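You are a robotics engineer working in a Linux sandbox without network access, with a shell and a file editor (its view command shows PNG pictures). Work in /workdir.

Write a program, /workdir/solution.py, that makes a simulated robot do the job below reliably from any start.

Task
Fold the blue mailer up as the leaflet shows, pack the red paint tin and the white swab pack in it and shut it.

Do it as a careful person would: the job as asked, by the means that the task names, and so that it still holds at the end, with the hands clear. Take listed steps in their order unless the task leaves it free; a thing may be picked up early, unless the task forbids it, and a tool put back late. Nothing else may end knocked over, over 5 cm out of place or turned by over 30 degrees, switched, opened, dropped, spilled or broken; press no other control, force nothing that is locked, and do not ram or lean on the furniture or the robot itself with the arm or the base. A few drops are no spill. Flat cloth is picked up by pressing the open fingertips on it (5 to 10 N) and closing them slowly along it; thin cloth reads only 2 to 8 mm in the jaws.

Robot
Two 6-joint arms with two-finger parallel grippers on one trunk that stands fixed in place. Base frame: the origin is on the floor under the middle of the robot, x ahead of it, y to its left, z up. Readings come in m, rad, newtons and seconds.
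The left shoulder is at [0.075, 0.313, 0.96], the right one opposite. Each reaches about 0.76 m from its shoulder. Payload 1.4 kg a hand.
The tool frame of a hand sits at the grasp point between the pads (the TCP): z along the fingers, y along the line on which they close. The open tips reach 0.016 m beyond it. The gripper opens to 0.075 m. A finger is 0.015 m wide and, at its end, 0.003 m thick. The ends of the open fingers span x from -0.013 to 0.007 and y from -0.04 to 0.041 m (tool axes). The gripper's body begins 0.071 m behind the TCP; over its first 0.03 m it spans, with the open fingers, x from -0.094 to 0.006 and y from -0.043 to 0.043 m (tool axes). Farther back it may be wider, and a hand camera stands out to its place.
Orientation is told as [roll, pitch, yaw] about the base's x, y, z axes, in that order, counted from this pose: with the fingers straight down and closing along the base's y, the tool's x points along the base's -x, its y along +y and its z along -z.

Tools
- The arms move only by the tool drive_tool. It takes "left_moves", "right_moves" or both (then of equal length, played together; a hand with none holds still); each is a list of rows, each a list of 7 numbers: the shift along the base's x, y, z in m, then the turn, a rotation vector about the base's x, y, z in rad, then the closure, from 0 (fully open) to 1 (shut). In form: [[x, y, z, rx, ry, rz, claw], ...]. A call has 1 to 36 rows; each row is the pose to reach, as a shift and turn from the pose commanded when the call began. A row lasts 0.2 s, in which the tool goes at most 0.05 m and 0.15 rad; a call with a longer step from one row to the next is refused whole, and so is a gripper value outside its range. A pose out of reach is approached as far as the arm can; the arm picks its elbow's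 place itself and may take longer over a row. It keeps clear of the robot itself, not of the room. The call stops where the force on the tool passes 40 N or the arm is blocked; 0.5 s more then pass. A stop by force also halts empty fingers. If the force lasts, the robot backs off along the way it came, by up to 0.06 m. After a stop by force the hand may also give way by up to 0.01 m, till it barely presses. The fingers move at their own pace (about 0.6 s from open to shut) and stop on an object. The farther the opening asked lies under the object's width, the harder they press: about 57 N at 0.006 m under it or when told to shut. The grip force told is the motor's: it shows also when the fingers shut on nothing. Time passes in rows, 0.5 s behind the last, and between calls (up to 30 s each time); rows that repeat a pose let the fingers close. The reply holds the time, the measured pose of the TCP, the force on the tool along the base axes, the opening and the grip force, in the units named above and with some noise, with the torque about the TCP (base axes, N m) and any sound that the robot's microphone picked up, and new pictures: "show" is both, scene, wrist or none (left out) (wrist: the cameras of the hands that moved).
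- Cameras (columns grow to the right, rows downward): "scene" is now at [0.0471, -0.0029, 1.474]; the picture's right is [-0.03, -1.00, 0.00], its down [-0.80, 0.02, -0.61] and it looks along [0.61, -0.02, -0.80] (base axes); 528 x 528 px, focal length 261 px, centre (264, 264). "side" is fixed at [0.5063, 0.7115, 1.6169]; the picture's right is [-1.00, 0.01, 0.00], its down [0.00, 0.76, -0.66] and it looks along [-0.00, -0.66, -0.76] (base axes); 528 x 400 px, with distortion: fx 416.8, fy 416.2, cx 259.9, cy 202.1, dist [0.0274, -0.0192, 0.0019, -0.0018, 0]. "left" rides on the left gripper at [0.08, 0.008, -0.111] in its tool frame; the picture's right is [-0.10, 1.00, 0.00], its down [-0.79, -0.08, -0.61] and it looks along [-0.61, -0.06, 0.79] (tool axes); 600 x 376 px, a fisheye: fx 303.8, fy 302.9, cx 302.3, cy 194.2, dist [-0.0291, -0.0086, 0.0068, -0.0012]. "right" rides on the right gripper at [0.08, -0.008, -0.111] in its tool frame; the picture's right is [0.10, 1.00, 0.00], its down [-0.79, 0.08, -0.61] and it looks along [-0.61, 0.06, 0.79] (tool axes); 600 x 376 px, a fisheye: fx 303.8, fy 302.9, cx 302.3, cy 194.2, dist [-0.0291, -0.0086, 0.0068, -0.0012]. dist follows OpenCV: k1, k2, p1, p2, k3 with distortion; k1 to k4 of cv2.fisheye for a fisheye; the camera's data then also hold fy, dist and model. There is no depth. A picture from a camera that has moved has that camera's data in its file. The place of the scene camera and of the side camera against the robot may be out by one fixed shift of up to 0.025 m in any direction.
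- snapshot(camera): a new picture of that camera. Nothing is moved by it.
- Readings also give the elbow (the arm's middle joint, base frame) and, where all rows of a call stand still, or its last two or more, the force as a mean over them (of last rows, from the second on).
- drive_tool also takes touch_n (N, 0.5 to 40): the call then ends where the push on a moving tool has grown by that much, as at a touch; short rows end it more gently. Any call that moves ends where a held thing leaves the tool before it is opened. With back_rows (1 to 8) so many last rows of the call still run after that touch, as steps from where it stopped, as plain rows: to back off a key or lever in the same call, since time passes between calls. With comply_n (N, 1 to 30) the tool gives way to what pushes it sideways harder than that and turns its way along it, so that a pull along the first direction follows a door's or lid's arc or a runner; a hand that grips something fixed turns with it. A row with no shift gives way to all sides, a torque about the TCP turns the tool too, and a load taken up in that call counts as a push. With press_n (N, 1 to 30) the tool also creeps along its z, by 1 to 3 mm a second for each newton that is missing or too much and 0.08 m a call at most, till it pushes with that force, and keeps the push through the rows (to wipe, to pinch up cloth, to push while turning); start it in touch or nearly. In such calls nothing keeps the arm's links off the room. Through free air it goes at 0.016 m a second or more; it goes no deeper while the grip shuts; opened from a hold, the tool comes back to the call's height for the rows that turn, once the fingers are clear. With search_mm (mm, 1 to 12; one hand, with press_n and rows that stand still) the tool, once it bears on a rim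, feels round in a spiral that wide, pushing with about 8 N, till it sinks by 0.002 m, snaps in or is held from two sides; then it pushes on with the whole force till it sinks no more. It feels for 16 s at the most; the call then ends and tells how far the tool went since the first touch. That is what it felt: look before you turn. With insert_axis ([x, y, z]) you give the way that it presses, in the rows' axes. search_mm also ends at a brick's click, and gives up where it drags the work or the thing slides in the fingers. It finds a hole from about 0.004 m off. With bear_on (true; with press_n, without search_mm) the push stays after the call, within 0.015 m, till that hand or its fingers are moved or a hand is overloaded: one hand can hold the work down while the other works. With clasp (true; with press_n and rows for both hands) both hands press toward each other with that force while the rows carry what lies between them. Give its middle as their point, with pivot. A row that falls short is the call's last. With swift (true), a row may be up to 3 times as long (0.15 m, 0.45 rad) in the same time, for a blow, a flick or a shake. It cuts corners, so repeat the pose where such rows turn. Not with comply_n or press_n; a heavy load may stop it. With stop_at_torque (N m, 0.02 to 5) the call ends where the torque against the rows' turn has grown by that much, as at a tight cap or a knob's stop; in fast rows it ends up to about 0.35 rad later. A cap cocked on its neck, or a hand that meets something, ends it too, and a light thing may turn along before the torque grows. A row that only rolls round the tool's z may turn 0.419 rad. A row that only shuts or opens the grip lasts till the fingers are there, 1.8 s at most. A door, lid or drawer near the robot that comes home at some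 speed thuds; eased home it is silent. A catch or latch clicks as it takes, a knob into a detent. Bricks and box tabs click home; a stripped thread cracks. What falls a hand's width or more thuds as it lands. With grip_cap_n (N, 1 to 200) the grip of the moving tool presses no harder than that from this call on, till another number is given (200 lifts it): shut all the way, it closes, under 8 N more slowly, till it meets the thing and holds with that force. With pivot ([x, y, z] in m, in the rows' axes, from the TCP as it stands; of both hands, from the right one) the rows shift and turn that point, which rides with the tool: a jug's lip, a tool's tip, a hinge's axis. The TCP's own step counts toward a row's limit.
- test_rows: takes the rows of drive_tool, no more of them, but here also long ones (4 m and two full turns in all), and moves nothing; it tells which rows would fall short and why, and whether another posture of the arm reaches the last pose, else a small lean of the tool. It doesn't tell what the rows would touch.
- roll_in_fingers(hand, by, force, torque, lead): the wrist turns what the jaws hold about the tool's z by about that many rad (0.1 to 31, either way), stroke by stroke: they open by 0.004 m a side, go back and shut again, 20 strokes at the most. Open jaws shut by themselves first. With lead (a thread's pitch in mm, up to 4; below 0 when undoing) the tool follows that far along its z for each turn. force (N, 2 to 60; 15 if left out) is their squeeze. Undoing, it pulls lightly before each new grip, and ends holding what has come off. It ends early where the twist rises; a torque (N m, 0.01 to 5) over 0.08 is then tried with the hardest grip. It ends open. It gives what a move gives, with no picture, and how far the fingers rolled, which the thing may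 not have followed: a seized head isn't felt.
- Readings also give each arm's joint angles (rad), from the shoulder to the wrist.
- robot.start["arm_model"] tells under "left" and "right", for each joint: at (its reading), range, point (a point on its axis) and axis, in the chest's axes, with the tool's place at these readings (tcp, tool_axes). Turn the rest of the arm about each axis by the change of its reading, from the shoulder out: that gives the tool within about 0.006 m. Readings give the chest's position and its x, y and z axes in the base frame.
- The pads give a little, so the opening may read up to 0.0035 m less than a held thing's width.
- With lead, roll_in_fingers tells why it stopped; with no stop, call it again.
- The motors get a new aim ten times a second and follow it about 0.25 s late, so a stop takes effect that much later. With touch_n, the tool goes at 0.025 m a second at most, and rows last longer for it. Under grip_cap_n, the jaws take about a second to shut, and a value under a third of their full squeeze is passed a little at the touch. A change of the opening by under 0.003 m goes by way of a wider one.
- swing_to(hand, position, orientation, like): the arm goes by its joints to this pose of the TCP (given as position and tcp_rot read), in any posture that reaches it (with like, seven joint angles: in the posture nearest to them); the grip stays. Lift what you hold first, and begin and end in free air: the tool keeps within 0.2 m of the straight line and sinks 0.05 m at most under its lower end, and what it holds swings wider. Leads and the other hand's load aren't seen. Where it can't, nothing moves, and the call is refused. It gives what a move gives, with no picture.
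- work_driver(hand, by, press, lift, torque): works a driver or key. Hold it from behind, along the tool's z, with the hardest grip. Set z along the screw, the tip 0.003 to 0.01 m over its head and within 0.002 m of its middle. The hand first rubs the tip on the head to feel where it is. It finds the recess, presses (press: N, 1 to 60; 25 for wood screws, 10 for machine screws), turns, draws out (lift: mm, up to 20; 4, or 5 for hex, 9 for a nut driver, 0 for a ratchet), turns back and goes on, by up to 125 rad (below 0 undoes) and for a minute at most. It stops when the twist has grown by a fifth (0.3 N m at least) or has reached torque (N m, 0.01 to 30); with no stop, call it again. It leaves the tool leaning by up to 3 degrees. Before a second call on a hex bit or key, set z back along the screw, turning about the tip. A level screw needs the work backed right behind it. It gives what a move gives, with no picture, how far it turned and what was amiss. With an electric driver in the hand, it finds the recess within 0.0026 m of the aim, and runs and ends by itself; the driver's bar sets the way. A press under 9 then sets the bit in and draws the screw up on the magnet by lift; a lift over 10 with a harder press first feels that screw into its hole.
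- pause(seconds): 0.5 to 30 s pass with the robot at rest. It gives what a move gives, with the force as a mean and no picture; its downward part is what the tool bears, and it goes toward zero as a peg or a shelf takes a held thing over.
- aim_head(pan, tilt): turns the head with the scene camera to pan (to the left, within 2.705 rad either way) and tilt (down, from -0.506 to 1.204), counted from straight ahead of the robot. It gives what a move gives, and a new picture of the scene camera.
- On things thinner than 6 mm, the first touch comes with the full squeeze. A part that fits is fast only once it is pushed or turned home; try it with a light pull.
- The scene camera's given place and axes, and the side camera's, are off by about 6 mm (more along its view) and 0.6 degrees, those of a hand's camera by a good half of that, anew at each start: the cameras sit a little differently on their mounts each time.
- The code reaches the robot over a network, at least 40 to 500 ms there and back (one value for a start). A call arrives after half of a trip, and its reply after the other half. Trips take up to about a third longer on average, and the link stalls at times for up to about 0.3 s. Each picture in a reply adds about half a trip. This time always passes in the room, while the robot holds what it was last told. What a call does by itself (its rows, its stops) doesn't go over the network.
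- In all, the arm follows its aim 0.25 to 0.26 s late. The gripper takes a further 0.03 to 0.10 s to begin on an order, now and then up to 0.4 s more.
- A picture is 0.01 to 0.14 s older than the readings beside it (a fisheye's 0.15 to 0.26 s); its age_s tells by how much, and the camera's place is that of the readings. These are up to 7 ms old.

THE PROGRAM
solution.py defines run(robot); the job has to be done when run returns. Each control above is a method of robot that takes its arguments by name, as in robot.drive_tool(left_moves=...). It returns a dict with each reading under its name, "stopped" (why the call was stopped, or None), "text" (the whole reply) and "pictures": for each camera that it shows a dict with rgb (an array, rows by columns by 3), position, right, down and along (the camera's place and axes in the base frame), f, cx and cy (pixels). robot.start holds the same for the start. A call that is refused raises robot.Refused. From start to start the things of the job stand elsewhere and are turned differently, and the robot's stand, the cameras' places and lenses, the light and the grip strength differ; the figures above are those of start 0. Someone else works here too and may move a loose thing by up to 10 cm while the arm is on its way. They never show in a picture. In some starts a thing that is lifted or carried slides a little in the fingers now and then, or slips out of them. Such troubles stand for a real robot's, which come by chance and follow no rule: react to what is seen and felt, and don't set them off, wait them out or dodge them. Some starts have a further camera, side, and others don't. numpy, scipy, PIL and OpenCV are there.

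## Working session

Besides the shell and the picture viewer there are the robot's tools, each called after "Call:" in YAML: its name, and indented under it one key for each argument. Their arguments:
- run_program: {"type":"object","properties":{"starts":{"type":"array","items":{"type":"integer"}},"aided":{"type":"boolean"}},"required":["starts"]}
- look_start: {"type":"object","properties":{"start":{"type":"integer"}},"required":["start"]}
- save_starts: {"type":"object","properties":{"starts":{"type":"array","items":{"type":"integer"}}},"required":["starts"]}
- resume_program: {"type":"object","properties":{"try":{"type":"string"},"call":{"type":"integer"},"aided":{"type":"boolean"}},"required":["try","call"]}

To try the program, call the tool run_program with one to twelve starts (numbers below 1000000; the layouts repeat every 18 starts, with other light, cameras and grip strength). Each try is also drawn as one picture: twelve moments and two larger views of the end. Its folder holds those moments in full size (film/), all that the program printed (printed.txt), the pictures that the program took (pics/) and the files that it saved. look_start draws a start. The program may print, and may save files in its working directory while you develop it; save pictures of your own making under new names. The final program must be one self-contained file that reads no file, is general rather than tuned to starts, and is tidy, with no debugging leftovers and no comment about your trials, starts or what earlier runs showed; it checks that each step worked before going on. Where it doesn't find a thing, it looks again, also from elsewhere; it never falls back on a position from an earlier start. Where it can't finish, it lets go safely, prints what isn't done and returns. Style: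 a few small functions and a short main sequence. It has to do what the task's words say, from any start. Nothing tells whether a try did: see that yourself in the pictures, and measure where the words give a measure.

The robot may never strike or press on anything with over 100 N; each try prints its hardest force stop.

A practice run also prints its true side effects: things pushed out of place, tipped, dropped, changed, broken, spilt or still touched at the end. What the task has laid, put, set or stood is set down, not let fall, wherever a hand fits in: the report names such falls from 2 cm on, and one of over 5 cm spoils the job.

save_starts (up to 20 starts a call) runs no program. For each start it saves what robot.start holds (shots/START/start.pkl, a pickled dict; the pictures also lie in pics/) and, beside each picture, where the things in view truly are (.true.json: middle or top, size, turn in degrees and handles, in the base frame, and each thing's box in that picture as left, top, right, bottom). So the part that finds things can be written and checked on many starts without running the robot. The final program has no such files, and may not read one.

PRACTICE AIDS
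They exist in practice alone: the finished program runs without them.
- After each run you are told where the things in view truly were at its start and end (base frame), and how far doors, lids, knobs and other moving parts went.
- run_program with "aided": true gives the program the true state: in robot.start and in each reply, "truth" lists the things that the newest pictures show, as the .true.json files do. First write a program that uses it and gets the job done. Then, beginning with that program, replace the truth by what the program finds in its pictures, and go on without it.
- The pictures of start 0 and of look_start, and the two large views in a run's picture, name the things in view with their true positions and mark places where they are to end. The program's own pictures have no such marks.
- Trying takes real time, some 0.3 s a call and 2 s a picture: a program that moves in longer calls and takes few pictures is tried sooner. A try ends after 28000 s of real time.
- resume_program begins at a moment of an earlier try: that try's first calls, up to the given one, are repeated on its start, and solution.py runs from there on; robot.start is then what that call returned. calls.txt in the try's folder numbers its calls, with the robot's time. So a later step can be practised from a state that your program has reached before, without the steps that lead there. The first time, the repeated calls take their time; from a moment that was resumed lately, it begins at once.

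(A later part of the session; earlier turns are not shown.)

```bash
cd /workdir; for s in 31; do echo "#### $s"; sed -n '/SNAP 779/,$p' runs/083_start$s/out.txt | cut -c1-190 | head -40; done; for s in 20 50; do echo "#### $s"; grep -v '^t=' runs/083_start$s/out.txt | cut -c1-150 | sed -n '/== shut/,$p' | head -60; done
```

```text
#### 31
SNAP 779 369 -9 -84.0 
WEDGE 72 69 10 [-0.6 67.1  1.8]
t=781.7/1924 R 8,-30,76 e 0,22,4 F -2,2,-1 w74.7 L -1,57,44 e 1,-9,-4 F 1,2,-1 w0.0
SNAP 782 333 -12 -86.0 lid=76
t=785.5/1933 R 3,-29,85 e 3,0,-4 F 0,-2,-4 w39.7 L -1,62,45 e 1,-5,-4 F 1,4,1 w0.0
SNAP 786 294 -11 -94.0 lid=73
t=789.1/1940 R 2,-37,73 e 2,-6,8 F 0,2,-15 w19.5 L -1,63,46 e 1,-4,-3 F 0,0,1 w0.0
SNAP 789 294 -11 -94.0 lid=85
t=795.6/1950 R 207,0,188 e 2,0,-2 F 2,-2,-1 w0.0
t=800.4/1955 L -206,-1,109 e -1,-1,-1 F 0,-3,0 w0.0
LOOK 800 lrs [19,15,75]0.77 [79,214,300]0.97 [292. -12. -93.] T 294 -11 -94.0 lid=57/54
SNAP 800 294 -11 -94.0 
AGAIN the lid is not shut
t=808.7/1968 L -4,66,42 e -2,-1,-7 F 0,-4,2 w0.0
t=812.3/1972 R 11,-67,129 e 3,-1,-2 F -1,1,-1 w74.7
t=815.4/1977 R 11,-19,114 e 3,21,-14 F 1,-1,-1 w74.7 L -2,60,44 e 0,-7,-4 F 0,-4,2 w0.0
SNAP 815 286 -11 -93.0 lid=57 tuck=45
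t=817.8/1986 R 14,3,101 e 6,38,-19 F -1,2,0 w74.7 L -1,51,45 e 1,-16,-4 F 1,-3,1 w0.0
SNAP 818 279 -11 -93.0 lid=54
WEDGE 47 46 0 [  6.2  37.8 -19.5]
t=820.5/1993 R 13,4,95 e 5,44,-13 F 1,-2,-1 w74.7 L -2,49,44 e 1,-18,-5 F 0,-1,1 w0.0
SNAP 820 278 -11 -93.0 base=5
WEDGE 53 51 0 [  5.4  43.8 -14.3]
t=823.1/2001 R 12,4,91 e 4,49,-6 F 1,-3,0 w74.7 L -1,49,44 e 1,-18,-4 F 1,-2,0 w0.0
SNAP 823 277 -10 -93.0 lid=58
WEDGE 58 56 2 [ 3.8 47.5 -9.7]
t=825.8/2011 R 9,4,85 e 1,51,0 F 2,-2,-2 w74.7 L -1,47,45 e 1,-20,-4 F 0,-2,0 w0.0
SNAP 826 275 -9 -93.0 base=2 lid=63
WEDGE 63 61 4 [ 1.4 49.7 -7.1]
t=828.4/2020 R 7,5,80 e -1,54,6 F 2,-2,-2 w74.7 L -1,47,45 e 1,-20,-4 F 0,-2,0 w0.0
SNAP 828 273 -8 -93.0 lid=69
WEDGE 68 65 5 [-0.9 52.1 -3.6]
t=831.1/2028 R 5,4,73 e -3,53,11 F 0,-2,-2 w74.7 L 0,46,45 e 2,-20,-4 F 0,0,0 w0.0
SNAP 831 273 -8 -93.0 lid=79
WEDGE 72 71 7 [-2.7 52.6 -1.7]
t=833.5/2036 R 4,-47,75 e -4,5,4 F 0,0,0 w74.7 L -1,57,46 e 1,-9,-2 F 0,0,1 w0.0
SNAP 834 365 -139 -132.0 
t=837.3/2044 R 4,-34,80 e 4,-6,-8 F 0,-1,-1 w40.3 L -1,62,47 e 1,-5,-1 F 0,0,1 w0.0
SNAP 837 365 -139 -132.0 
t=841.0/2050 R 9,-39,52 e 9,-8,-13 F 0,0,0 w20.1 L -1,62,47 e 1,-5,-1 F -1,-1,1 w0.0
#### 20
== shut
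SNAP 570 365 2 -89.0 lid=62 tuck=66
SNAP 572 365 2 -89.0 base=3 lid=65 tuck=72
WEDGE 47 50 0 [  8.6 -10.5  -1.2]
SNAP 574 366 1 -89.0 lid=74
WEDGE 57 59 -2 [ 9.7 -9.3 -1.2]
SNAP 576 367 0 -88.0 base=0 lid=80 tuck=68
WEDGE 66 67 -4 [11.8 -9.6  0.8]
SNAP 578 367 0 -87.0 lid=83 tuck=59
WEDGE 72 70 -4 [ 12.2 -10.5   5.5]
SNAP 580 367 0 -87.0 lid=87 tuck=47
SNAP 583 365 0 -88.0 lid=89 tuck=36
SNAP 586 366 0 -88.0 lid=94 tuck=10
LOOK 596 lrs [63,102,326]0.97 [376.   4. -87.] T 366 1 -88.0 lid=53/57 tuck=37/32
SNAP 596 366 1 -88.0 
AGAIN the lid is not shut
SNAP 608 362 0 -87.0 lid=72 tuck=42
SNAP 610 351 -3 -85.0 
WEDGE 47 54 0 [ 14.7  27.5 -29.6]
SNAP 612 348 -3 -84.0 
WEDGE 61 58 -5 [13.5 42.2 -6.2]
SNAP 614 347 -3 -84.0 
WEDGE 65 61 -3 [12.1 45.1 -1.9]
SNAP 616 346 -3 -84.0 lid=80
WEDGE 68 66 0 [10.6 45.8 -1.5]
SNAP 618 346 -3 -84.0 lid=85
WEDGE 72 70 2 [ 9.2 47.4  1.3]
SNAP 619 318 3 -93.0 base=7 lid=90 tuck=33
   >>  ['heard: thud, thud, thud']
SNAP 622 382 -30 -97.0 base=0
SNAP 625 382 -30 -97.0 
LOOK 635 lrs [0,0,0]0.00 [0,0,0]0.00 [415.  15. -91.] T 382 -30 -97.0 
DISAGREE
SNAP 635 382 -30 -97.0 
#### 50
== shut
SNAP 608 396 -3 -91.0 lid=59 tuck=60
SNAP 610 398 -5 -89.0 lid=65
WEDGE 47 49 0 [ 7.8 -7.1  0.1]
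SNAP 612 400 -6 -87.0 lid=74
WEDGE 56 57 -1 [10.5 -4.9 -0.8]
SNAP 614 401 -6 -87.0 lid=80
WEDGE 64 63 -2 [11.3 -3.3  2. ]
SNAP 617 402 -7 -86.0 lid=87 tuck=45
WEDGE 70 68 -2 [10.8  3.2  5.2]
SNAP 618 402 -7 -86.0 lid=89 tuck=35
WEDGE 72 70 0 [8.7 2.4 3.5]
SNAP 620 401 -7 -86.0 
SNAP 623 399 -6 -86.0 lid=85 tuck=41
SNAP 626 398 -6 -87.0 lid=92 tuck=14
LOOK 637 lrs [58,169,334]0.95 [393.  -7. -87.] T 398 -6 -87.0 lid=53/57 tuck=40/35
SNAP 637 398 -6 -87.0 
AGAIN the lid is not shut
SNAP 649 395 -7 -87.0 lid=66 tuck=38
SNAP 651 396 -8 -86.0 base=3 lid=73
WEDGE 47 50 0 [ 8.1 -3.8 -5.4]
SNAP 653 383 -10 -84.0 base=0 lid=64
WEDGE 57 53 -2 [ 9.2 46.1 -6.3]
SNAP 655 382 -10 -84.0 lid=68
WEDGE 60 56 1 [ 8.2 47.1 -6.2]
SNAP 658 382 -10 -84.0 lid=73
WEDGE 63 60 3 [ 7.4 49.4 -5.2]
SNAP 660 380 -10 -84.0 lid=77
WEDGE 67 64 5 [ 5.4 51.6 -2.4]
SNAP 662 380 -10 -84.0 lid=83
WEDGE 71 69 7 [ 4.3 54.7  0.6]
SNAP 663 342 -6 -90.0 
SNAP 667 322 -4 -92.0 base=15 lid=87
SNAP 670 323 -4 -92.0 base=0 lid=90 tuck=24
LOOK 680 lrs [35,42,129]0.88 [80,175,277]0.96 [318.  -5. -91.] T 323 -4 -92.0 lid=56/56 tuck=34/33
SNAP 680 323 -4 -92.0 
AGAIN the lid is not shut
SNAP 694 320 -4 -91.0 lid=65 tuck=37
SNAP 696 321 -6 -91.0 base=5 lid=74
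WEDGE 47 50 0 [ 7.7 -1.4 -4.9]
SNAP 698 322 -6 -90.0 lid=80
WEDGE 57 57 -2 [11.1  0.9 -0.6]
SNAP 700 325 -9 -88.0 base=0 lid=83
WEDGE 64 64 -2 [12.1  0.3 -0.9]
SNAP 702 325 -9 -88.0 lid=88
WEDGE 71 70 -2 [11.6  1.1  2.5]
SNAP 704 324 -9 -87.0 
SNAP 707 323 -9 -87.0 base=19 lid=80
SNAP 710 317 -9 -88.0 base=58 lid=89
   >>  ['heard: thud, thud']
LOOK 720 lrs [0,0,0]0.00 [0,0,0]0.00 [358.   4. -94.] T 437 -70 -79.0 base=0/84
DISAGREE
SNAP 720 None 
```

```bash
cd /workdir; python3 /tmp/sh.py 083_start41 083_start35 083_start21 083_start6 083_start31 083_start20 2>&1 | cut -c1-150 | head -90; cat /tmp/sh.py
```

```text
### 083_start41
b84 l55 t77  rear a=64 off=1  front s=22 off=1 gap 75 pitch -23 F [-1.5  4.2 -6.4]
b84 l55 t99  rear a=72 off=0  front s=21 off=1 gap 75 pitch -23 F [-1.1  8.1 -6.9]
b84 l61 t102  rear a=73 off=0  front s=22 off=1 gap 75 pitch -16 F [-1.8  7.9 -8.3]
b84 l68 t102  rear a=73 off=2  front s=21 off=1 gap 75 pitch -9 F [-2.2  8.8 -7.5]
b84 l74 t105  rear a=73 off=2  front s=21 off=2 gap 75 pitch -2 F [-2.4  9.4 -6.6]
b84 l80 t105  rear a=73 off=2  front s=20 off=2 gap 75 pitch 3 F [-2.8 10.  -6.5]
b84 l80 t92  rear a=68 off=1  front s=21 off=3 gap 75 pitch 3 F [-0.9  0.9 -2.8]
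b84 l82 t92  rear a=30 off=-2  front s=15 off=6 gap 40 pitch 9 F [-0.2 -1.  -2.6]
b84 l97 t82  rear a=16 off=-1  front s=2 off=2 gap 20 pitch 7 F [-0.9  1.8 -8.8]
### 083_start35
b88 l52 t76  rear a=65 off=6  front s=15 off=1 gap 75 pitch -23 F [-2.5  4.7 -7.1]
b88 l52 t97  rear a=73 off=2  front s=18 off=-0 gap 75 pitch -23 F [-2.2  8.5 -7.2]
b88 l60 t97  rear a=72 off=3  front s=15 off=0 gap 75 pitch -17 F [-3.1  8.6 -8.6]
b88 l66 t97  rear a=73 off=4  front s=15 off=-0 gap 75 pitch -10 F [-3.6  9.4 -8.7]
b88 l72 t99  rear a=74 off=3  front s=15 off=-0 gap 75 pitch -4 F [-4.3 10.5 -8.8]
b88 l79 t99  rear a=74 off=4  front s=14 off=-1 gap 75 pitch 2 F [-4.5 11.1 -8. ]
b88 l79 t94  rear a=70 off=5  front s=13 off=2 gap 75 pitch 2 F [-1.8  1.6 -3.9]
b88 l79 t94  rear a=33 off=2  front s=11 off=3 gap 40 pitch 9 F [-0.4 -1.3 -2.9]
b88 l94 t85  rear a=19 off=3  front s=-3 off=0 gap 20 pitch 8 F [-1.   1.7 -8.3]
### 083_start21
b86 l52 t84  rear a=65 off=3  front s=21 off=2 gap 75 pitch -22 F [-1.8  4.2 -5.8]
b86 l52 t106  rear a=75 off=1  front s=23 off=1 gap 75 pitch -22 F [-1.5  7.8 -6. ]
b86 l60 t106  rear a=75 off=2  front s=20 off=1 gap 75 pitch -15 F [-2.4  7.9 -7.4]
b86 l66 t106  rear a=75 off=3  front s=20 off=0 gap 75 pitch -9 F [-3.3  9.  -7.8]
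b86 l72 t106  rear a=74 off=2  front s=21 off=1 gap 75 pitch -3 F [-3.5  9.5 -7.2]
b86 l77 t106  rear a=74 off=3  front s=21 off=1 gap 75 pitch 2 F [-4.4 10.5 -7.5]
b86 l77 t104  rear a=71 off=3  front s=20 off=3 gap 75 pitch 2 F [-1.2  0.6 -2.3]
b86 l74 t117  rear a=40 off=-0  front s=19 off=3 gap 42 pitch 11 F [-0.2 -1.8 -3.6]
b84 l84 t138  rear a=46 off=19  front s=11 off=-24 gap 25 pitch 16 F [ -4.4   2.3 -19. ]
### 083_start6
b86 l62 t45  rear a=72 off=13  front s=1 off=0 gap 75 pitch -21 F [-2.1  3.5 -5.5]
b86 l65 t45  rear a=74 off=5  front s=1 off=-1 gap 75 pitch -23 F [-3.2  8.  -6.6]
b86 l73 t45  rear a=74 off=7  front s=-0 off=0 gap 75 pitch -15 F [-4.6  8.5 -8.1]
b86 l80 t45  rear a=73 off=8  front s=0 off=1 gap 75 pitch -8 F [-5.5  9.7 -8. ]
b86 l87 t43  rear a=72 off=10  front s=-0 off=2 gap 75 pitch -0 F [-5.  10.2 -6. ]
b86 l87 t40  rear a=71 off=9  front s=1 off=3 gap 75 pitch -0 F [-2.1  1.1 -3.1]
b86 l87 t38  rear a=19 off=4  front s=18 off=7 gap 40 pitch 8 F [-0.4 -0.8 -1.5]
b86 l91 t15  rear a=12 off=1  front s=8 off=0 gap 20 pitch 7 F [ -3.7   3.9 -12.2]
### 083_start31
b89 l53 t69  rear a=66 off=7  front s=12 off=2 gap 75 pitch -23 F [-2.2  5.1 -7. ]
b89 l57 t82  rear a=70 off=3  front s=9 off=1 gap 75 pitch -24 F [-1.9  9.2 -7.1]
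b89 l64 t82  rear a=70 off=3  front s=10 off=1 gap 75 pitch -16 F [-2.8  9.2 -7.7]
b89 l72 t82  rear a=70 off=4  front s=7 off=2 gap 75 pitch -9 F [-3.6  9.6 -7.7]
b89 l78 t70  rear a=68 off=5  front s=9 off=2 gap 75 pitch -2 F [-4.4 10.8 -7.9]
b89 l80 t64  rear a=66 off=7  front s=9 off=2 gap 75 pitch 1 F [-5.3 11.8 -9.5]
b89 l82 t56  rear a=65 off=3  front s=10 off=3 gap 75 pitch -1 F [-1.6  1.9 -1.9]
b89 l82 t51  rear a=22 off=2  front s=16 off=6 gap 40 pitch 8 F [-0.3 -0.7 -2.6]
b89 l87 t27  rear a=13 off=0  front s=7 off=-0 gap 20 pitch 7 F [ -3.    3.4 -13.7]
### 083_start20
b84 l62 t66  rear a=61 off=-1  front s=19 off=4 gap 75 pitch -22 F [-0.4  5.1  0.2]
b84 l65 t72  rear a=66 off=2  front s=11 off=3 gap 75 pitch -22 F [-0.4  8.8 -1. ]
b84 l74 t72  rear a=65 off=3  front s=11 off=4 gap 75 pitch -13 F [-0.7  8.6 -0.8]
b84 l80 t68  rear a=62 off=3  front s=15 off=4 gap 75 pitch -4 F [-1.2  8.9 -0.1]
b84 l83 t59  rear a=60 off=6  front s=16 off=3 gap 75 pitch 2 F [-2.6 10.  -2.2]
b84 l87 t47  rear a=58 off=2  front s=16 off=4 gap 75 pitch -0 F [0.9 0.6 4.9]
b84 l89 t36  rear a=16 off=-0  front s=24 off=4 gap 40 pitch 9 F [-0.1 -1.1 -2.4]
b84 l94 t10  rear a=6 off=3  front s=14 off=2 gap 20 pitch 8 F [ -2.9   4.2 -16.1]
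import sys,pickle,numpy as np,re,glob
G={}; exec(open('/workdir/dev/core.py').read(),G)
np.set_printoptions(precision=1,suppress=True,linewidth=200)
def states(run):
    st={}; f=open(f'{run}/states.pkl','rb')
    try:
        while 1: st.update(pickle.load(f))
    except EOFError: pass
    return st
for r in sys.argv[1:]:
    run=glob.glob(f'/workdir/runs/{r}')[0]; st=states(run); T={}; on=False; t=0; n=0; print('###',r)
    for l in open(run+'/out.txt'):
        if l.startswith('== shut'): on=True
        if l.startswith('t='): t=float(l[2:].split('/')[0])
        if l.startswith('LOOK'):
            for k,v in re.findall(r'(\w+)=-?\d+/(-?\d+)',l): T[k]=float(v)
            if on: break
        if l.startswith('SNAP'):
            for k,v in re.findall(r'(\w+)=(-?\d+)',l): T[k]=float(v)
            if not on: continue
            d=pickle.loads(st[min(st,key=lambda x:abs(x-t))]); a=G['Arm'].__new__(G['Arm']); a.__dict__.update(d['right']); b=G['Belief'](); b.mean=d['B'][0]; o,f=b.frame()
            if not n: x0=float(l.split()[2])
            n+=1; o=o+f[:,1]*(float(l.split()[2])-x0)
            p,R=a.pose(); fr=G['panel_frames']({k:T[k] for k in('back','lid','tuck')})
            loc=lambda pan,s:((p+R@[0,s*a.width/2,16]-o)@f-fr[pan][1])@fr[pan][0]
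            rear,front=loc('lid',-1),loc('tuck',1); z=R[:,2]@f
            qa=a.inverse(*a.aim,a.reading)[0] if 0 else None
            q=a.reading.copy()
            for _ in range(20):
                P,Q,pts,ax=a.forward(q); J=np.vstack([G['cross'](ax,P-pts).T,200*ax.T]); q=q+np.degrees(np.linalg.solve(J,np.r_[a.aim[0]-P,200*np.radians(G['turn_of'](a.aim[1]@Q.T))]))
            tau=(q-a.reading)*a.STIFFNESS; P,Q,pts,ax=a.forward(a.reading); J=G['cross'](ax,P+Q@[0,0,16]-pts)/1000; W=1/(a.STIFFNESS*a.FRICTION)
            F=np.linalg.lstsq(J*W[:,None],tau*W,rcond=None)[0]@f
            print('b%.0f l%.0f t%.0f  rear a=%.0f off=%.0f  front s=%.0f off=%.0f gap %.0f pitch %.0f F'%(T['back'],T['lid'],T['tuck'],239-rear[1],-rear[2]-1.5,front[1]-239,-front[2]-1.5,a.width,np.degrees(np.arctan2(z[1],-z[2]))),F)
```

```bash
cd /workdir; for s in 6 18 26 31 20 21 41 50 35; do echo "#### $s"; grep -B1 -A5 '== shut' runs/083_start$s/out.txt | cut -c1-170 | grep -v '== shut'; done; python3 dev/mon.py 083_start31 list | tail -c 1500
```

```text
#### 6
LOOK 656 ls [56,332]0.92 [392.  -6. -91.] T 397 -8 -91.0 lid=26/27 tuck=52/45
t=662.5/1496 L -5,66,46 e -3,-1,-2 F -2,-2,2 w0.0 MISS 1
t=665.9/1503 R 10,-14,183 e 2,0,1 F -4,5,1 w75.0
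t=669.5/1511 L -3,66,51 e -1,-1,2 F 0,0,0 w0.0 R 13,-37,126 e 5,3,-2 F -1,5,-4 w75.0
SNAP 670 394 -8 -91.0 back=86 lid=62
t=671.5/1518 L 0,67,50 e 2,0,1 F 1,-4,-1 w0.0 R 18,-37,119 e 10,-3,-1 F -2,8,-4 w75.0
#### 18
LOOK 593 ls [75,321]0.95 [389.  -5. -91.] T 391 -7 -91.0 lid=26/28 tuck=50/44 lt=88/82 li=91/97
t=598.8/1405 L -5,68,43 e -3,1,-5 F 0,-9,3 w0.0
t=602.2/1410 R 6,-12,187 e -2,3,5 F 1,-1,-1 w74.7
t=605.8/1417 L -4,66,43 e -2,-1,-5 F -1,5,1 w0.0 R 11,-36,128 e 3,4,0 F 1,3,-6 w74.7
SNAP 606 388 -7 -91.0 back=86 lid=61
t=607.3/1423 L -4,67,45 e -2,0,-4 F 0,-7,3 w0.0 R 15,-37,122 e 7,-3,1 F -1,10,-5 w75.1
#### 26
LOOK 573 ls [84,314]0.91 [83,314]0.91 [393.  -9. -92.] T 401 -14 -92.0 lid=26/28 tuck=51/46
t=579.9/1363 L -5,68,41 e -3,1,-8 F 0,-7,3 w0.0
t=583.1/1367 R 9,-14,183 e 1,1,1 F -4,7,2 w74.6
t=586.7/1373 R 13,-39,129 e 5,0,2 F -1,6,-3 w74.9 L -2,67,47 e 0,0,-1 F 0,4,0 w0.0
SNAP 587 399 -13 -92.0 back=86 lid=56 tuck=62
t=588.4/1380 R 14,-40,121 e 6,-6,1 F -1,10,-5 w74.9 L -2,68,47 e 0,1,-2 F 1,-8,0 w0.0
#### 31
LOOK 652 ls [81,307]0.94 [384.  -2. -91.] T 384 -2 -91.0 lid=22/22 tuck=50/51
t=658.5/1592 L -4,66,43 e -2,-1,-5 F 0,-8,2 w0.0
t=662.0/1597 R 5,-6,188 e -3,3,2 F 3,-4,-2 w74.7 MISS 7
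t=666.1/1604 R 11,-43,131 e 3,-4,3 F 0,5,-5 w75.0 L -2,64,45 e 0,-3,-3 F 0,-2,1 w0.0
SNAP 666 383 -2 -91.0 back=89 lid=53 tuck=69
t=668.5/1613 R 13,-42,123 e 5,-8,2 F 0,9,-6 w75.0 L -1,67,45 e 1,0,-3 F 0,-7,1 w0.0
#### 20
LOOK 558 ls [63,343]0.95 [377.   5. -89.] T 368 2 -89.0 lid=22/25 tuck=51/47
t=563.3/1356 L -6,66,42 e -4,-1,-6 F 0,-8,3 w0.0
t=566.6/1362 R 16,-20,182 e 8,-13,-5 F -1,3,-1 w74.7 MISS 1
t=570.5/1371 R 17,-49,122 e 9,-9,-6 F -1,5,-5 w75.0 L -5,65,43 e -3,-1,-6 F 0,-4,1 w0.0
SNAP 570 365 2 -89.0 lid=62 tuck=66
t=572.2/1378 R 17,-45,119 e 9,-11,-1 F -1,11,-8 w75.0 L -5,66,42 e -3,-1,-7 F 1,-8,1 w0.0
#### 21
LOOK 678 ls [73,299]0.90 [94,303]0.90 [386.  -5. -91.] T 390 -8 -92.0 back=88/86 lid=21/24 tuck=52/52
t=685.7/1528 L -4,67,43 e -2,0,-5 F 0,-10,3 w0.0
t=689.3/1532 R 7,-3,185 e -1,3,-2 F -4,9,3 w75.1
t=693.5/1541 R 12,-41,129 e 4,-1,1 F 0,4,-4 w75.1 L -1,65,45 e 1,-2,-3 F 0,1,1 w0.0
SNAP 694 388 -8 -92.0 lid=52 tuck=84
t=696.1/1549 R 12,-35,120 e 4,-1,0 F -2,9,-5 w75.1 L -1,66,46 e 1,-1,-2 F 0,-9,1 w0.0
#### 41
LOOK 526 ls [92,292]0.90 [76,286]0.90 [385. -71. -91.] T 382 -75 -92.0 lid=26/28 tuck=51/46
t=531.5/1356 L -5,67,41 e -3,0,-7 F 0,-7,2 w0.0
t=534.7/1361 R 9,-14,184 e 1,-2,1 F -3,5,0 w74.7 MISS 2
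t=538.3/1369 R 11,-42,128 e 3,-2,0 F 1,5,-4 w75.1 L -3,66,43 e -1,-1,-6 F 0,-1,1 w0.0
SNAP 538 380 -75 -92.0 lid=55 tuck=77
t=539.7/1375 R 11,-36,122 e 3,-2,2 F 1,8,-5 w75.1 L -3,66,43 e -1,-1,-6 F 0,-7,1 w0.0
#### 50
LOOK 596 ls [78,315]0.92 [393.  -4. -91.] T 398 -3 -91.0 lid=22/27 tuck=50/48
t=601.5/1454 L -4,66,43 e -2,-1,-6 F -1,-7,2 w0.0
t=604.8/1457 R 15,-15,186 e 1,-1,1 F -2,7,1 w75.0 MISS 9
t=608.5/1466 L -3,66,45 e -1,-1,-3 F 0,-1,1 w0.0 R 13,-39,131 e 5,0,3 F 1,3,-5 w75.0
SNAP 608 396 -3 -91.0 lid=59 tuck=60
t=610.4/1475 L -1,68,45 e 1,1,-3 F 1,-8,1 w0.0 R 16,-41,121 e 8,-7,0 F -1,10,-4 w75.0
#### 35
LOOK 600 ls [59,300]0.88 [84,298]0.88 [384.  -3. -92.] T 389 -2 -91.0 lid=22/24 tuck=51/48
t=606.7/1475 L -3,68,44 e -1,1,-5 F 0,-10,3 w0.0
t=610.1/1479 R 8,-10,186 e 0,0,1 F -4,8,3 w74.9
t=613.8/1485 R 13,-42,131 e 5,-2,3 F -1,2,-4 w74.9 L -2,65,43 e 0,-2,-5 F -1,-2,1 w0.0
SNAP 614 387 -2 -91.0 back=88 lid=52 tuck=76
t=615.5/1492 R 14,-39,123 e 6,-4,3 F 0,9,-5 w74.9 L -2,66,44 e 0,-1,-4 F 1,-8,2 w0.0Traceback (most recent call last):
  File "/workdir/dev/mon.py", line 7, in <module>
    cols=int(sys.argv[2]); sc=float(sys.argv[3]); fs=[]
ValueError: invalid literal for int() with base 10: 'list'
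```

```bash
cd /workdir; cat dev/mon.py; ls runs/083_start41/pics | tail -32 | tr '\n' ' '; echo; ls runs/083_start6/pics | tail -100 | head -40| tr '\n' ' '
```

```text
#!/usr/bin/env python3
# usage: mon.py RUN cols scale names...   (names: prefix of pics, or 'all', or cam name, or a:b index slice with cam)
import sys,glob,os
from PIL import Image, ImageDraw
run=sys.argv[1]
run=sorted(glob.glob('/workdir/runs/*'))[-1] if run=='last' else glob.glob(f'/workdir/runs/{run}*')[0]
cols=int(sys.argv[2]); sc=float(sys.argv[3]); fs=[]
allf=[f for f in sorted(glob.glob(run+'/pics/*.png')) if not os.path.basename(f).startswith('000')]
for a in sys.argv[4:]:
    if a=='list': print(' '.join(os.path.basename(f)[:-4] for f in allf)); sys.exit()
    if '@' in a:
        cam,sl=a.split('@'); L=[f for f in allf if cam in os.path.basename(f)]; fs+=eval(f'L[{sl}]') if ':' in sl else [L[int(i)] for i in sl.split(',')]
    else: fs+=[f for f in allf if a=='all' or a in os.path.basename(f)]
ims=[]
for f in fs:
    im=Image.open(f).convert('RGB'); n=os.path.basename(f)[:-4]
    if 'left' in n or 'right' in n: im=im.rotate(180).crop((60,0,540,376))
    elif 'scene' in n: im=im.crop((124,130,404,350)).resize((480,376),Image.LANCZOS)
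    else: im=im.crop((120,90,440,340)).resize((480,376),Image.LANCZOS)
    im=im.resize((int(480*sc),int(376*sc)),Image.LANCZOS); ImageDraw.Draw(im).text((3,3),n,fill=(255,0,0)); ims.append(im)
w,h=ims[0].size; W=Image.new('RGB',(w*min(cols,len(ims)),h*((len(ims)+cols-1)//cols)))
for i,im in enumerate(ims): W.paste(im,(w*(i%cols),h*(i//cols)))
W.save('/workdir/pics/a.png')
343_side.json 343_side.png 344_right.json 344_right.png 346_side.json 346_side.png 347_right.json 347_right.png 349_side.json 349_side.png 350_right.json 350_right.png 352_side.json 352_side.png 353_right.json 353_right.png 355_side.json 355_side.png 356_right.json 356_right.png 358_side.json 358_side.png 359_right.json 359_right.png 363_left.json 363_left.png 364_right.json 364_right.png 365_scene.json 365_scene.png 366_side.json 366_side.png 
413_side.json 413_side.png 414_right.json 414_right.png 416_side.json 416_side.png 417_right.json 417_right.png 419_side.json 419_side.png 420_right.json 420_right.png 424_left.json 424_left.png 425_right.json 425_right.png 426_scene.json 426_scene.png 427_side.json 427_side.png 431_side.json 431_side.png 432_right.json 432_right.png 434_side.json 434_side.png 435_right.json 435_right.png 437_side.json 437_side.png 438_right.json 438_right.png 440_side.json 440_side.png 441_right.json 441_right.png 443_side.json 443_side.png 444_right.json 444_right.png 
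```

```bash
cd /workdir; python3 dev/mon.py 083_start41 3 0.9 side@-10,-9,-5 right@-10,-9,-5
```

```text
(no output)
```

View /workdir/pics/a.png

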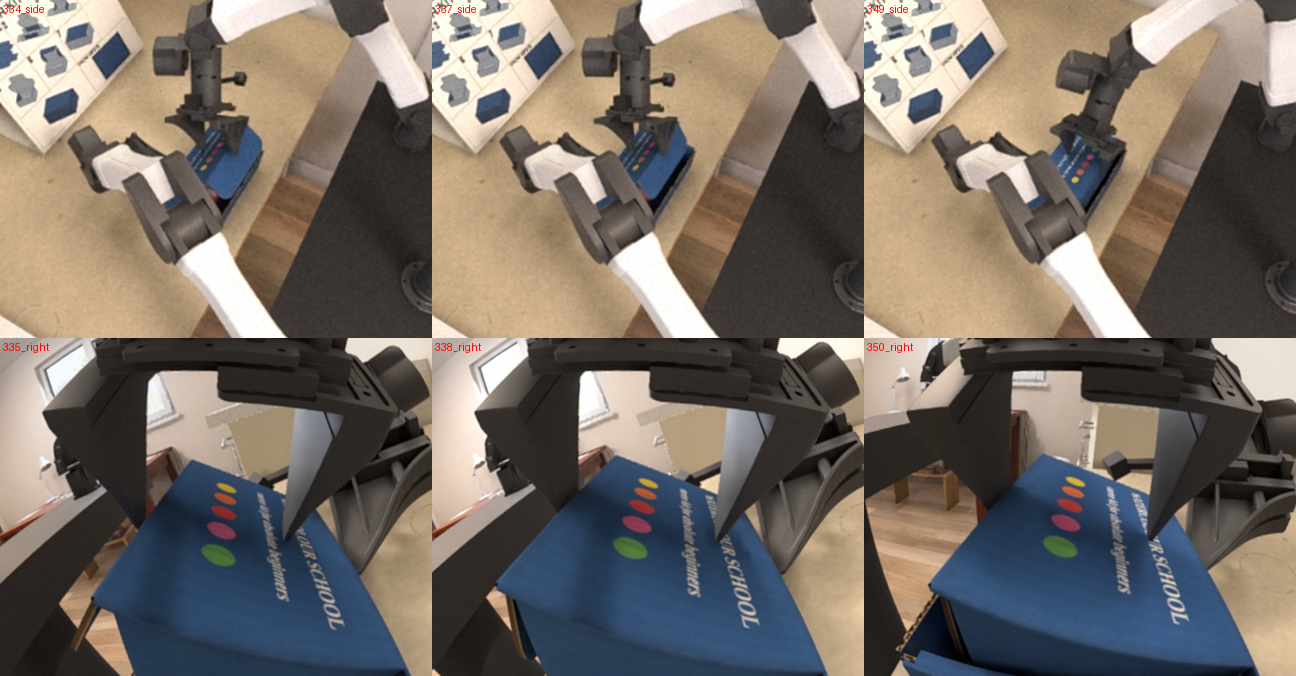

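```bash
cd /workdir; for r in $(ls runs | grep -E '^08[12]_'); do python3 /tmp/sh.py $r 2>&1 | head -4 | cut -c1-120; done; sed -n '/^def on_lid/,/^def release_front/p' dev_082/steps.py
```

```text
### 081_start12
### 081_start17
b86 l39 t99  rear a=15 off=-2  front s=28 off=2 gap 31 pitch 9 F [-1.8  4.1 -4.6]
b86 l46 t99  rear a=16 off=-1  front s=26 off=3 gap 32 pitch 13 F [-1.5  4.1 -5.2]
b86 l59 t99  rear a=17 off=-0  front s=24 off=3 gap 32 pitch 22 F [-0.9  4.  -3.1]
### 081_start18
b84 l52 t93  rear a=14 off=1  front s=23 off=3 gap 31 pitch 13 F [-1.1  4.  -2.1]
b84 l64 t93  rear a=15 off=-0  front s=23 off=4 gap 31 pitch 22 F [-0.6  3.6 -1.8]
b84 l73 t79  rear a=9 off=1  front s=24 off=2 gap 31 pitch 34 F [-1.8  5.3 -1.9]
### 081_start2
### 081_start23
b84 l47 t95  rear a=14 off=-7  front s=32 off=3 gap 31 pitch 13 F [-1.2  4.6 -3.5]
b84 l60 t95  rear a=15 off=-5  front s=29 off=3 gap 32 pitch 22 F [-0.9  4.3 -3.8]
b84 l71 t95  rear a=14 off=-4  front s=28 off=4 gap 31 pitch 34 F [-0.8  4.3 -1.2]
### 081_start27
b86 l45 t94  rear a=16 off=-1  front s=26 off=1 gap 31 pitch 10 F [-1.5  4.4 -3. ]
b86 l50 t94  rear a=17 off=-0  front s=24 off=1 gap 31 pitch 12 F [-1.5  4.1 -3.6]
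b86 l64 t92  rear a=17 off=1  front s=21 off=2 gap 31 pitch 21 F [-0.5  3.  -0.3]
### 081_start28
### 081_start29
b84 l46 t96  rear a=13 off=2  front s=22 off=2 gap 29 pitch 10 F [-1.3  3.7 -3.9]
b84 l53 t99  rear a=16 off=2  front s=21 off=3 gap 30 pitch 13 F [-0.5  3.1 -2.9]
b84 l66 t92  rear a=16 off=3  front s=18 off=2 gap 30 pitch 22 F [-0.3  3.2 -1.2]
### 081_start3
b86 l42 t99  rear a=16 off=-1  front s=27 off=2 gap 32 pitch 11 F [-2.   4.1 -4. ]
b86 l46 t99  rear a=16 off=-1  front s=26 off=2 gap 32 pitch 13 F [-2.   4.2 -5.5]
b86 l60 t95  rear a=16 off=2  front s=22 off=2 gap 32 pitch 22 F [-1.3  4.1 -3.3]
### 081_start32
b84 l47 t93  rear a=13 off=-2  front s=27 off=3 gap 31 pitch 11 F [-1.5  4.3 -3.7]
b84 l52 t93  rear a=14 off=-1  front s=25 off=4 gap 31 pitch 12 F [-1.2  4.  -4.1]
b84 l65 t89  rear a=15 off=0  front s=23 off=3 gap 31 pitch 21 F [-0.7  4.1 -2.5]
### 081_start33
### 081_start6
### 082_start12
b86 l50 t94  rear a=23 off=3  front s=24 off=2 gap 38 pitch 6 F [-1.5  5.1 -3.8]
b86 l55 t104  rear a=27 off=5  front s=23 off=1 gap 38 pitch 14 F [-2.1  5.4 -2.2]
b86 l60 t110  rear a=27 off=8  front s=22 off=0 gap 38 pitch 22 F [-3.3  6.6 -2.7]
### 082_start17
b87 l48 t98  rear a=24 off=5  front s=22 off=2 gap 38 pitch 6 F [-1.   4.5 -3.2]
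b87 l55 t108  rear a=27 off=7  front s=21 off=2 gap 38 pitch 14 F [-1.6  5.5 -2. ]
b87 l61 t114  rear a=29 off=10  front s=20 off=0 gap 38 pitch 22 F [-2.6  6.7 -2.5]
### 082_start18
b84 l49 t101  rear a=22 off=-1  front s=31 off=4 gap 38 pitch 10 F [-1.4  4.3 -3.6]
b84 l54 t107  rear a=26 off=0  front s=30 off=3 gap 38 pitch 14 F [-1.8  5.1 -2.5]
b84 l54 t126  rear a=35 off=-2  front s=40 off=4 gap 38 pitch 24 F [-1.1  2.3  1.2]
### 082_start19
b86 l51 t92  rear a=23 off=2  front s=27 off=-1 gap 38 pitch 11 F [-1.6  4.9 -3.5]
b86 l54 t103  rear a=28 off=4  front s=25 off=-2 gap 38 pitch 14 F [-1.8  5.2 -2.2]
b86 l59 t114  rear a=32 off=7  front s=26 off=-2 gap 38 pitch 23 F [-2.4  5.3 -1.5]
### 082_start22
b84 l49 t101  rear a=24 off=-1  front s=29 off=1 gap 36 pitch 8 F [-0.4  3.6 -2.6]
b84 l52 t107  rear a=27 off=-1  front s=32 off=1 gap 38 pitch 15 F [-1.1  4.7 -2. ]
b84 l52 t115  rear a=29 off=-5  front s=40 off=2 gap 38 pitch 23 F [-1.7  4.6 -1.1]
### 082_start25
b86 l42 t104  rear a=25 off=0  front s=30 off=1 gap 38 pitch 6 F [-0.9  3.4 -3.5]
b86 l51 t113  rear a=28 off=1  front s=30 off=2 gap 38 pitch 15 F [-1.5  4.6 -2.9]
b86 l51 t124  rear a=33 off=1  front s=36 off=2 gap 38 pitch 25 F [-1.9  3.5 -1.4]
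### 082_start26
b84 l45 t98  rear a=21 off=-5  front s=37 off=1 gap 38 pitch 10 F [-1.8  4.7 -4.5]
b84 l51 t113  rear a=27 off=-0  front s=32 off=3 gap 38 pitch 16 F [-2.2  4.7 -3. ]
b84 l56 t121  rear a=30 off=-0  front s=34 off=4 gap 38 pitch 24 F [-2.7  4.4 -1.8]
### 082_start29
b84 l47 t101  rear a=24 off=0  front s=30 off=2 gap 39 pitch 6 F [-1.1  3.8 -3.3]
b84 l53 t109  rear a=27 off=2  front s=29 off=2 gap 39 pitch 14 F [-1.9  4.8 -2.3]
b84 l56 t118  rear a=30 off=1  front s=33 off=2 gap 39 pitch 23 F [-2.2  4.4 -1.2]
### 082_start31
### 082_start33
b84 l42 t104  rear a=21 off=-1  front s=31 off=6 gap 38 pitch 3 F [-0.9  3.2 -7.1]
b84 l48 t121  rear a=30 off=-4  front s=38 off=6 gap 38 pitch 16 F [-1.5  4.5 -4.8]
b84 l48 t127  rear a=31 off=-7  front s=45 off=8 gap 38 pitch 25 F [-2.1  4.8 -5.2]
### 082_start34
b88 l47 t104  rear a=26 off=3  front s=26 off=1 gap 38 pitch 10 F [-0.6  3.4 -3.4]
b88 l53 t110  rear a=30 off=3  front s=27 off=-0 gap 38 pitch 15 F [-1.4  5.5 -4.7]
b88 l59 t115  rear a=32 off=6  front s=25 off=-1 gap 38 pitch 23 F [-2.1  7.3 -5.8]
### 082_start6
b84 l52 t94  rear a=22 off=-0  front s=28 off=2 gap 38 pitch 9 F [-1.5  4.6 -2.6]
b84 l54 t104  rear a=26 off=-0  front s=30 off=2 gap 38 pitch 14 F [-2.2  5.6 -1.9]
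b84 l58 t117  rear a=30 off=3  front s=30 off=1 gap 38 pitch 23 F [-2.5  5.  -0.7]
def on_lid(lid, pitch, gap, push=0, drag=0, along=214):
    """The right hand with its rear fingertip on the lid, which leans forward by this angle."""
    place, inward = on('lid', 0, along, {'back': 90, 'lid': lid})
    force = push * inward + drag * cross([1, 0, 0], inward)
    return hint(Way(place, tool(90, pitch, -15), gap, force, (0, -gap / 2, 16)), lid=lid)


def on_tuck(lid, tuck, gap):
    """The right hand with its front fingertip on the tuck flap."""
    place = on('tuck', 0, 273, {'back': 90, 'lid': lid, 'tuck': tuck})[0]
    return hint(Way(place, tool(90, 8, -15), gap, at=(0, gap / 2, 16)), lid=lid, tuck=tuck)


def wedge(lid):
    """The right hand holding the lid and its sharply folded tuck flap between its fingertips."""
    return hint(on_lid(lid, lid - 20, 38, 0, 3, 207), lid=lid, tuck=116)


BACKSTOP = against('back', 0, 107, {'back': 90}, tool(25, -15, -60))
BEHIND = [BACKSTOP.moved(150, 20, 25, hand=tool(35, 10, -50)), BACKSTOP.moved(70, 22, 5, hand=tool(25, -5, -60)),
          BACKSTOP.moved(0, 15, 0)]


def backed(worker, path, brace, **options):
    """The right hand follows a path, while the left stands behind the back wall, so that the mailer stays."""
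    worker.move(speed=5, right=path, left=sided('left', [BACKSTOP.but(force=(0, -brace, 0))] * len(path)), **options)
    worker.snap('side', 'right')


def lead_in_tuck(worker):
    """Squeeze the tuck flap round and lead its edge in behind the front wall. The springy card
    pushes the fingers off their path, so each step makes up for the miss of the last."""
    angles = worker.belief.angles()
    lid = angles['back'] + angles['lid'] - 90
    first, lid, miss = on_tuck(lid, angles['tuck'], 60), min(lid, 25), np.zeros(3)
    worker.move(speed=(30, 25, 10), right=[first.moved(120, 0, 60), first.moved(0, 0, 35), first])
    backed(worker, [on_tuck(lid + 4, 75, 60), on_tuck(lid + 6, 95, 56), on_tuck(lid + 8, 110, 48), wedge(lid + 10)], 1, hold=1)
    way = wedge(lid + 10)
    for angle in (38, 46, 54, 61, 67, 71, 71, 71):
        miss = np.clip(miss + 0.7 * (worker.tip('right', way.at) - way.place), -22, 22)
        way = wedge(angle)
        backed(worker, [way.moved(*-miss)], 2, hold=1)
        worker.p('WEDGE', angle, round(lid_angle(worker, 'right')), worker.tip('right', way.at) - way.place, miss)
        if lid_angle(worker, 'right') > 68:
            return
    raise Mishap('the tuck flap does not go in')


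def shut_lid(worker):
    """Lead the tuck flap in and push the lid home."""
    go(worker, 'left', [*BEHIND, BACKSTOP], speed=(30, 25, 20, 8))
    lead_in_tuck(worker)
    path = [on_lid(*row) for row in ((73, 30, 40, 2), (77, 12, 40, 2), (83, 8, 20, 2), (92, 8, 20, 2))]
    backed(worker, path[:2], 0)
    backed(worker, path[2:] + [path[-1].but(force=(0, 0, -4))], 0, hold=2)
    worker.move(speed=(5, 5, 15, 30), right=unloaded([path[-1].moved(0, 0, w) for w in (0, 20, 140)] + [ASIDE.moved(0, 0, 80)]))
    go(worker, 'left', [*BEHIND[::-1], ASIDE], speed=(10, 25, 30), hold=1)


def release_front(worker):
```

```bash
cd /workdir; grep -B4 -A3 -m1 'out of reach' runs/083_start34/out.txt | cut -c1-220; echo; grep -B4 -A8 -m1 'out of reach' runs/083_start46/out.txt | cut -c1-260; echo; sed -n '/== raise_front_wall/,/LOOK 223/p' runs/083_start45/out.txt | cut -c1-150; grep -l 'out of reach' runs/08*/out.txt
```

```text
SNAP 107 305 -120 -84.0 back=83 lid=8 rw=37
t=110.3/225 R 65,177,49 e 1,1,-1 F 1,4,-1 w0.0
t=113.0/230 L -39,-8,53 e -1,0,-1 F 1,-1,2 w0.0
t=119.0/241 L -155,15,2 e -3,-5,-3 F 2,1,-28 w0.0
   >>  ["left hand out of reach, approached as far as the arm can: row 27 (row 27: the arm would meet the robot's body; short by 0.004 m and 0.017 rad)"]
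MISHAP a hand was stopped
t=122.1/247 L -146,17,11 e 9,2,10 F 0,-1,-1 w14.2
t=125.2/253 L -254,17,89 e 4,2,2 F -1,-2,1 w14.4

== roll_side left True
LOOK 220 ls [99,238]0.95 [350.  -3. -90.] T 343 -3 -90.0 front=87/82 lfe=68/85 rfe=79/88
t=224.7/520 L -257,-51,49 e 0,1,1 F -3,1,-2 w0.0
t=226.3/525 L -255,-49,28 e -43,-7,20 F 1,0,-2 w0.0 R e 1,1,0
   >>  ["left hand out of reach, approached as far as the arm can: row 5 (row 5: the arm would meet the robot's body; short by 0.006 m and 0.0 rad)"]
MISHAP a hand was stopped
t=227.5/528 L -266,-50,33 e 0,0,0 F -1,1,-1 w10.5
   >> stopped in row 3 (left hand): the arm was blocked; the commanded pose is now the measured one ["left hand out of reach, approached as far as the arm can: row 3 (row 3: the arm would meet the robot's body; short by 0.013 m and 0.0 rad)", 'the left forearm
t=228.6/531 L -268,-56,42 e 103,5,-56 F -3,-3,5 w14.4
   >>  ["left hand out of reach, approached as far as the arm can: row 2 (row 2: the arm would meet the robot's body; short by 0.012 m and 0.0 rad)", 'the left forearm leant on something, up to 10 N']
t=232.4/540 L -116,15,63 e 89,15,-47 F 1,1,-1 w0.0
   >>  ['the left forearm leant on something, up to 10 N']
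t=233.6/542 R 65,-47,82 e 0,-1,0 F 0,2,1 w16.5

== raise_front_wall
t=144.8/282 L -40,35,105 e 0,-1,-1 F -1,0,0 w0.0
t=147.0/284 L -205,-3,110 e 0,-3,0 F -2,-1,0 w0.0
LOOK 147 lrs [122,124,195]0.97 [306.  13. -91.] T 318 10 -92.0 rw=17/25
t=156.5/300 R 44,224,7 e -1,-4,0 F -2,3,-7 w0.0 L -215,-39,191 e 0,1,1 F -1,0,2 w74.8
t=159.9/305 R 220,110,152 e 0,0,2 F 1,-2,0 w0.0
LOOK 160 lrs [180,190,192]0.94 [306.  11. -91.] T 344 8 -91.0 rw=17/25 base=59/59
t=164.6/314 L -62,-24,136 e 0,0,-3 F -2,1,-1 w74.8
t=166.3/317 L -62,-24,136 e 0,-1,-3 F 1,1,-1 w2.4
t=170.2/328 L -61,-62,42 e 1,-1,-2 F -1,-1,-1 w2.4
t=172.5/337 L -65,-87,38 e -4,-24,-3 F 4,7,-17 w2.4
t=174.2/341 R 205,0,112 e 0,1,2 F 0,-3,0 w0.0
LOOK 174 rs [217,258]0.95 [319.   3. -91.] T 331 -1 -92.0 front=92/92 back=0/2 base=0/0
== fold_ears right
t=178.7/356 R 197,80,9 e 0,0,0 F -1,-1,0 w0.0
   >> stopped in row 12 (right hand): the force on the tool passed its limit at 52 N (the readings are from after the stop); the commanded pose is now
MISHAP a hand was stopped
t=179.8/359 R 196,83,11 e -1,3,2 F -1,1,-3 w13.8
t=182.9/365 R 317,76,71 e 3,5,-8 F 2,3,-1 w13.9
t=186.1/373 R 209,7,102 e 4,7,-8 F 2,-1,0 w0.0
t=187.2/375 L -61,-63,37 e -1,-4,-2 F 1,3,-2 w16.3
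t=190.3/379 L -161,-55,122 e -1,2,-5 F -1,1,1 w16.3
t=192.2/381 L -208,1,105 e -3,1,-4 F 2,0,-1 w0.0
LOOK 192 lrs [153,26,59]0.83 [136,28,61]0.83 [342.  26. -98.] T 333 27 -97.0 front=74/50 rbe=36/0 rw=17/25 base=0/26
DISAGREE
t=198.6/393 L -61,-61,42 e 1,0,-1 F 0,3,0 w30.1
t=200.1/394 L -61,-60,43 e 1,0,0 F 0,1,-1 w0.0
t=201.6/396 L -62,-68,90 e 1,1,2 F 0,0,2 w57.0
MISHAP the front wall is not in the fingers
t=202.7/397 L -61,-69,92 e 1,0,2 F 1,0,2 w71.1
t=205.8/400 L -161,-71,177 e 1,-1,0 F -2,2,1 w71.1
t=208.3/404 L -205,1,110 e 0,1,0 F 1,0,-1 w0.0
t=209.5/405 R 234,12,103 e 0,1,1 F 0,-2,0 w13.9
t=212.6/408 R 313,-15,197 e 1,-2,3 F 1,0,2 w13.9
t=215.5/411 R 206,-1,110 e 1,-1,0 F -2,1,1 w0.0
LOOK 216 lrs [100,119,177]0.96 [321.  -0. -91.] T 332 -3 -91.0 front=54/49 rfe=8/0 base=0/8
t=221.4/421 L -63,-70,42 e -1,-9,-1 F 1,4,-1 w29.6
t=223.1/424 L -63,-67,43 e 0,-7,0 F 1,3,-1 w2.0
LOOK 223 rs [210,146]0.96 [315.  -0. -92.] T 323 -4 -92.0 front=90/80 back=-0/10 rfe=8/0 base=0/8
runs/081_start28/out.txt
runs/082_start18/out.txt
runs/082_start31/out.txt
runs/082_start33/out.txt
runs/082_start34/out.txt
runs/083_start34/out.txt
runs/083_start46/out.txt
```

```bash
cd /workdir; grep -h 'out of reach' runs/0[78]*/out.txt | cut -c1-200 | sed 's/approached as far as the arm can//' | sort | uniq -c | sort -rn | head -30; python3 dev/mon.py 083_start45 3 0.9 scene@6,7,8 left@7,8 right@9
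```

```text
      4    >> stopped in row 10 (right hand): the arm was blocked (arm near the robot's body); the commanded pose is now the measured one ["right hand out of reach, : row 10 (r
      2    >> stopped in row 10 (left hand): the arm was blocked (arm near the robot's body); the commanded pose is now the measured one ["left hand out of reach, : row 10 (row
      2    >>  ["left hand out of reach, : row 27 (row 27: the arm would meet the robot's body; short by 0.004 m and 0.017 rad)"]
      1 TROUBLE the swab pack lies out of reach
      1    >> stopped in row 3 (left hand): the arm was blocked; the commanded pose is now the measured one ["left hand out of reach, : row 3 (row 3: the arm would meet the rob
      1    >> stopped in row 11 (right hand): the arm was blocked (arm near the robot's body); the commanded pose is now the measured one ["right hand out of reach, : row 10 (r
      1    >> stopped in row 11 (left hand): the arm was blocked (hand on something outside); the commanded pose is now the measured one ["left hand out of reach, : row 11 (row
      1    >> stopped in row 10 (right hand): the arm was blocked (arm near the robot's body); the commanded pose is now the measured one ["right hand out of reach, : row 9 (ro
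      1    >>  ['right hand out of reach, : row 2 (row 2: the arm would meet the other arm; short by 0.005 m and 0.07 rad)']
      1    >>  ["right hand out of reach, : row 7 (row 7: the arm would meet the robot's body; short by 0.005 m and 0.0 rad)"]
      1    >>  ["right hand out of reach, : row 6 (row 6: the arm would meet the robot's body; short by 0.003 m and 0.0 rad)"]
      1    >>  ["right hand out of reach, : row 1 (row 1: the arm would meet the robot's body; short by 0.019 m and 0.052 rad)"]
      1    >>  ["right hand out of reach, : row 1 (row 1: the arm would meet the robot's body; short by 0.006 m and 0.0 rad)"]
      1    >>  ["left hand out of reach, : row 5 (row 5: the arm would meet the robot's body; short by 0.006 m and 0.0 rad)"]
      1    >>  ["left hand out of reach, : row 25 (row 25: the arm would meet the robot's body; short by 0.015 m and 0.052 rad)"]
      1    >>  ["left hand out of reach, : row 25 (row 25: the arm would meet the robot's body; short by 0.009 m and 0.035 rad)"]
      1    >>  ["left hand out of reach, : row 24 (row 24: the arm would meet the robot's body; short by 0.012 m and 0.035 rad)"]
      1    >>  ["left hand out of reach, : row 24 (row 24: the arm would meet the robot's body; short by 0.01 m and 0.035 rad)"]
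      1    >>  ["left hand out of reach, : row 24 (row 24: the arm would meet the robot's body; short by 0.008 m and 0.017 rad)"]
      1    >>  ["left hand out of reach, : row 23 (row 23: the arm would meet the robot's body; short by 0.013 m and 0.035 rad)"]
      1    >>  ["left hand out of reach, : row 23 (row 23: the arm would meet the robot's body; short by 0.007 m and 0.035 rad)"]
      1    >>  ["left hand out of reach, : row 22 (row 22: the arm would meet the robot's body; short by 0.008 m and 0.035 rad)"]
      1    >>  ["left hand out of reach, : row 2 (row 2: the arm would meet the robot's body; short by 0.012 m and 0.0 rad)", 'the left forearm leant on something, up to 10 N']
      1    >>  ["left hand out of reach, : row 2 (row 2: the arm would meet the robot's body; short by 0.005 m and 0.0 rad)"]
      1    >>  ["left hand out of reach, : row 2 (row 2: the arm would meet the robot's body; short by 0.003 m and 0.0 rad)"]
      1    >>  ["left hand out of reach, : row 15 (row 15: the arm would meet the robot's body; short by 0.005 m and 0.07 rad)"]
      1    >>  ["left hand out of reach, : row 13 (row 13: the arm would meet the robot's body; short by 0.007 m and 0.017 rad)"]
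```

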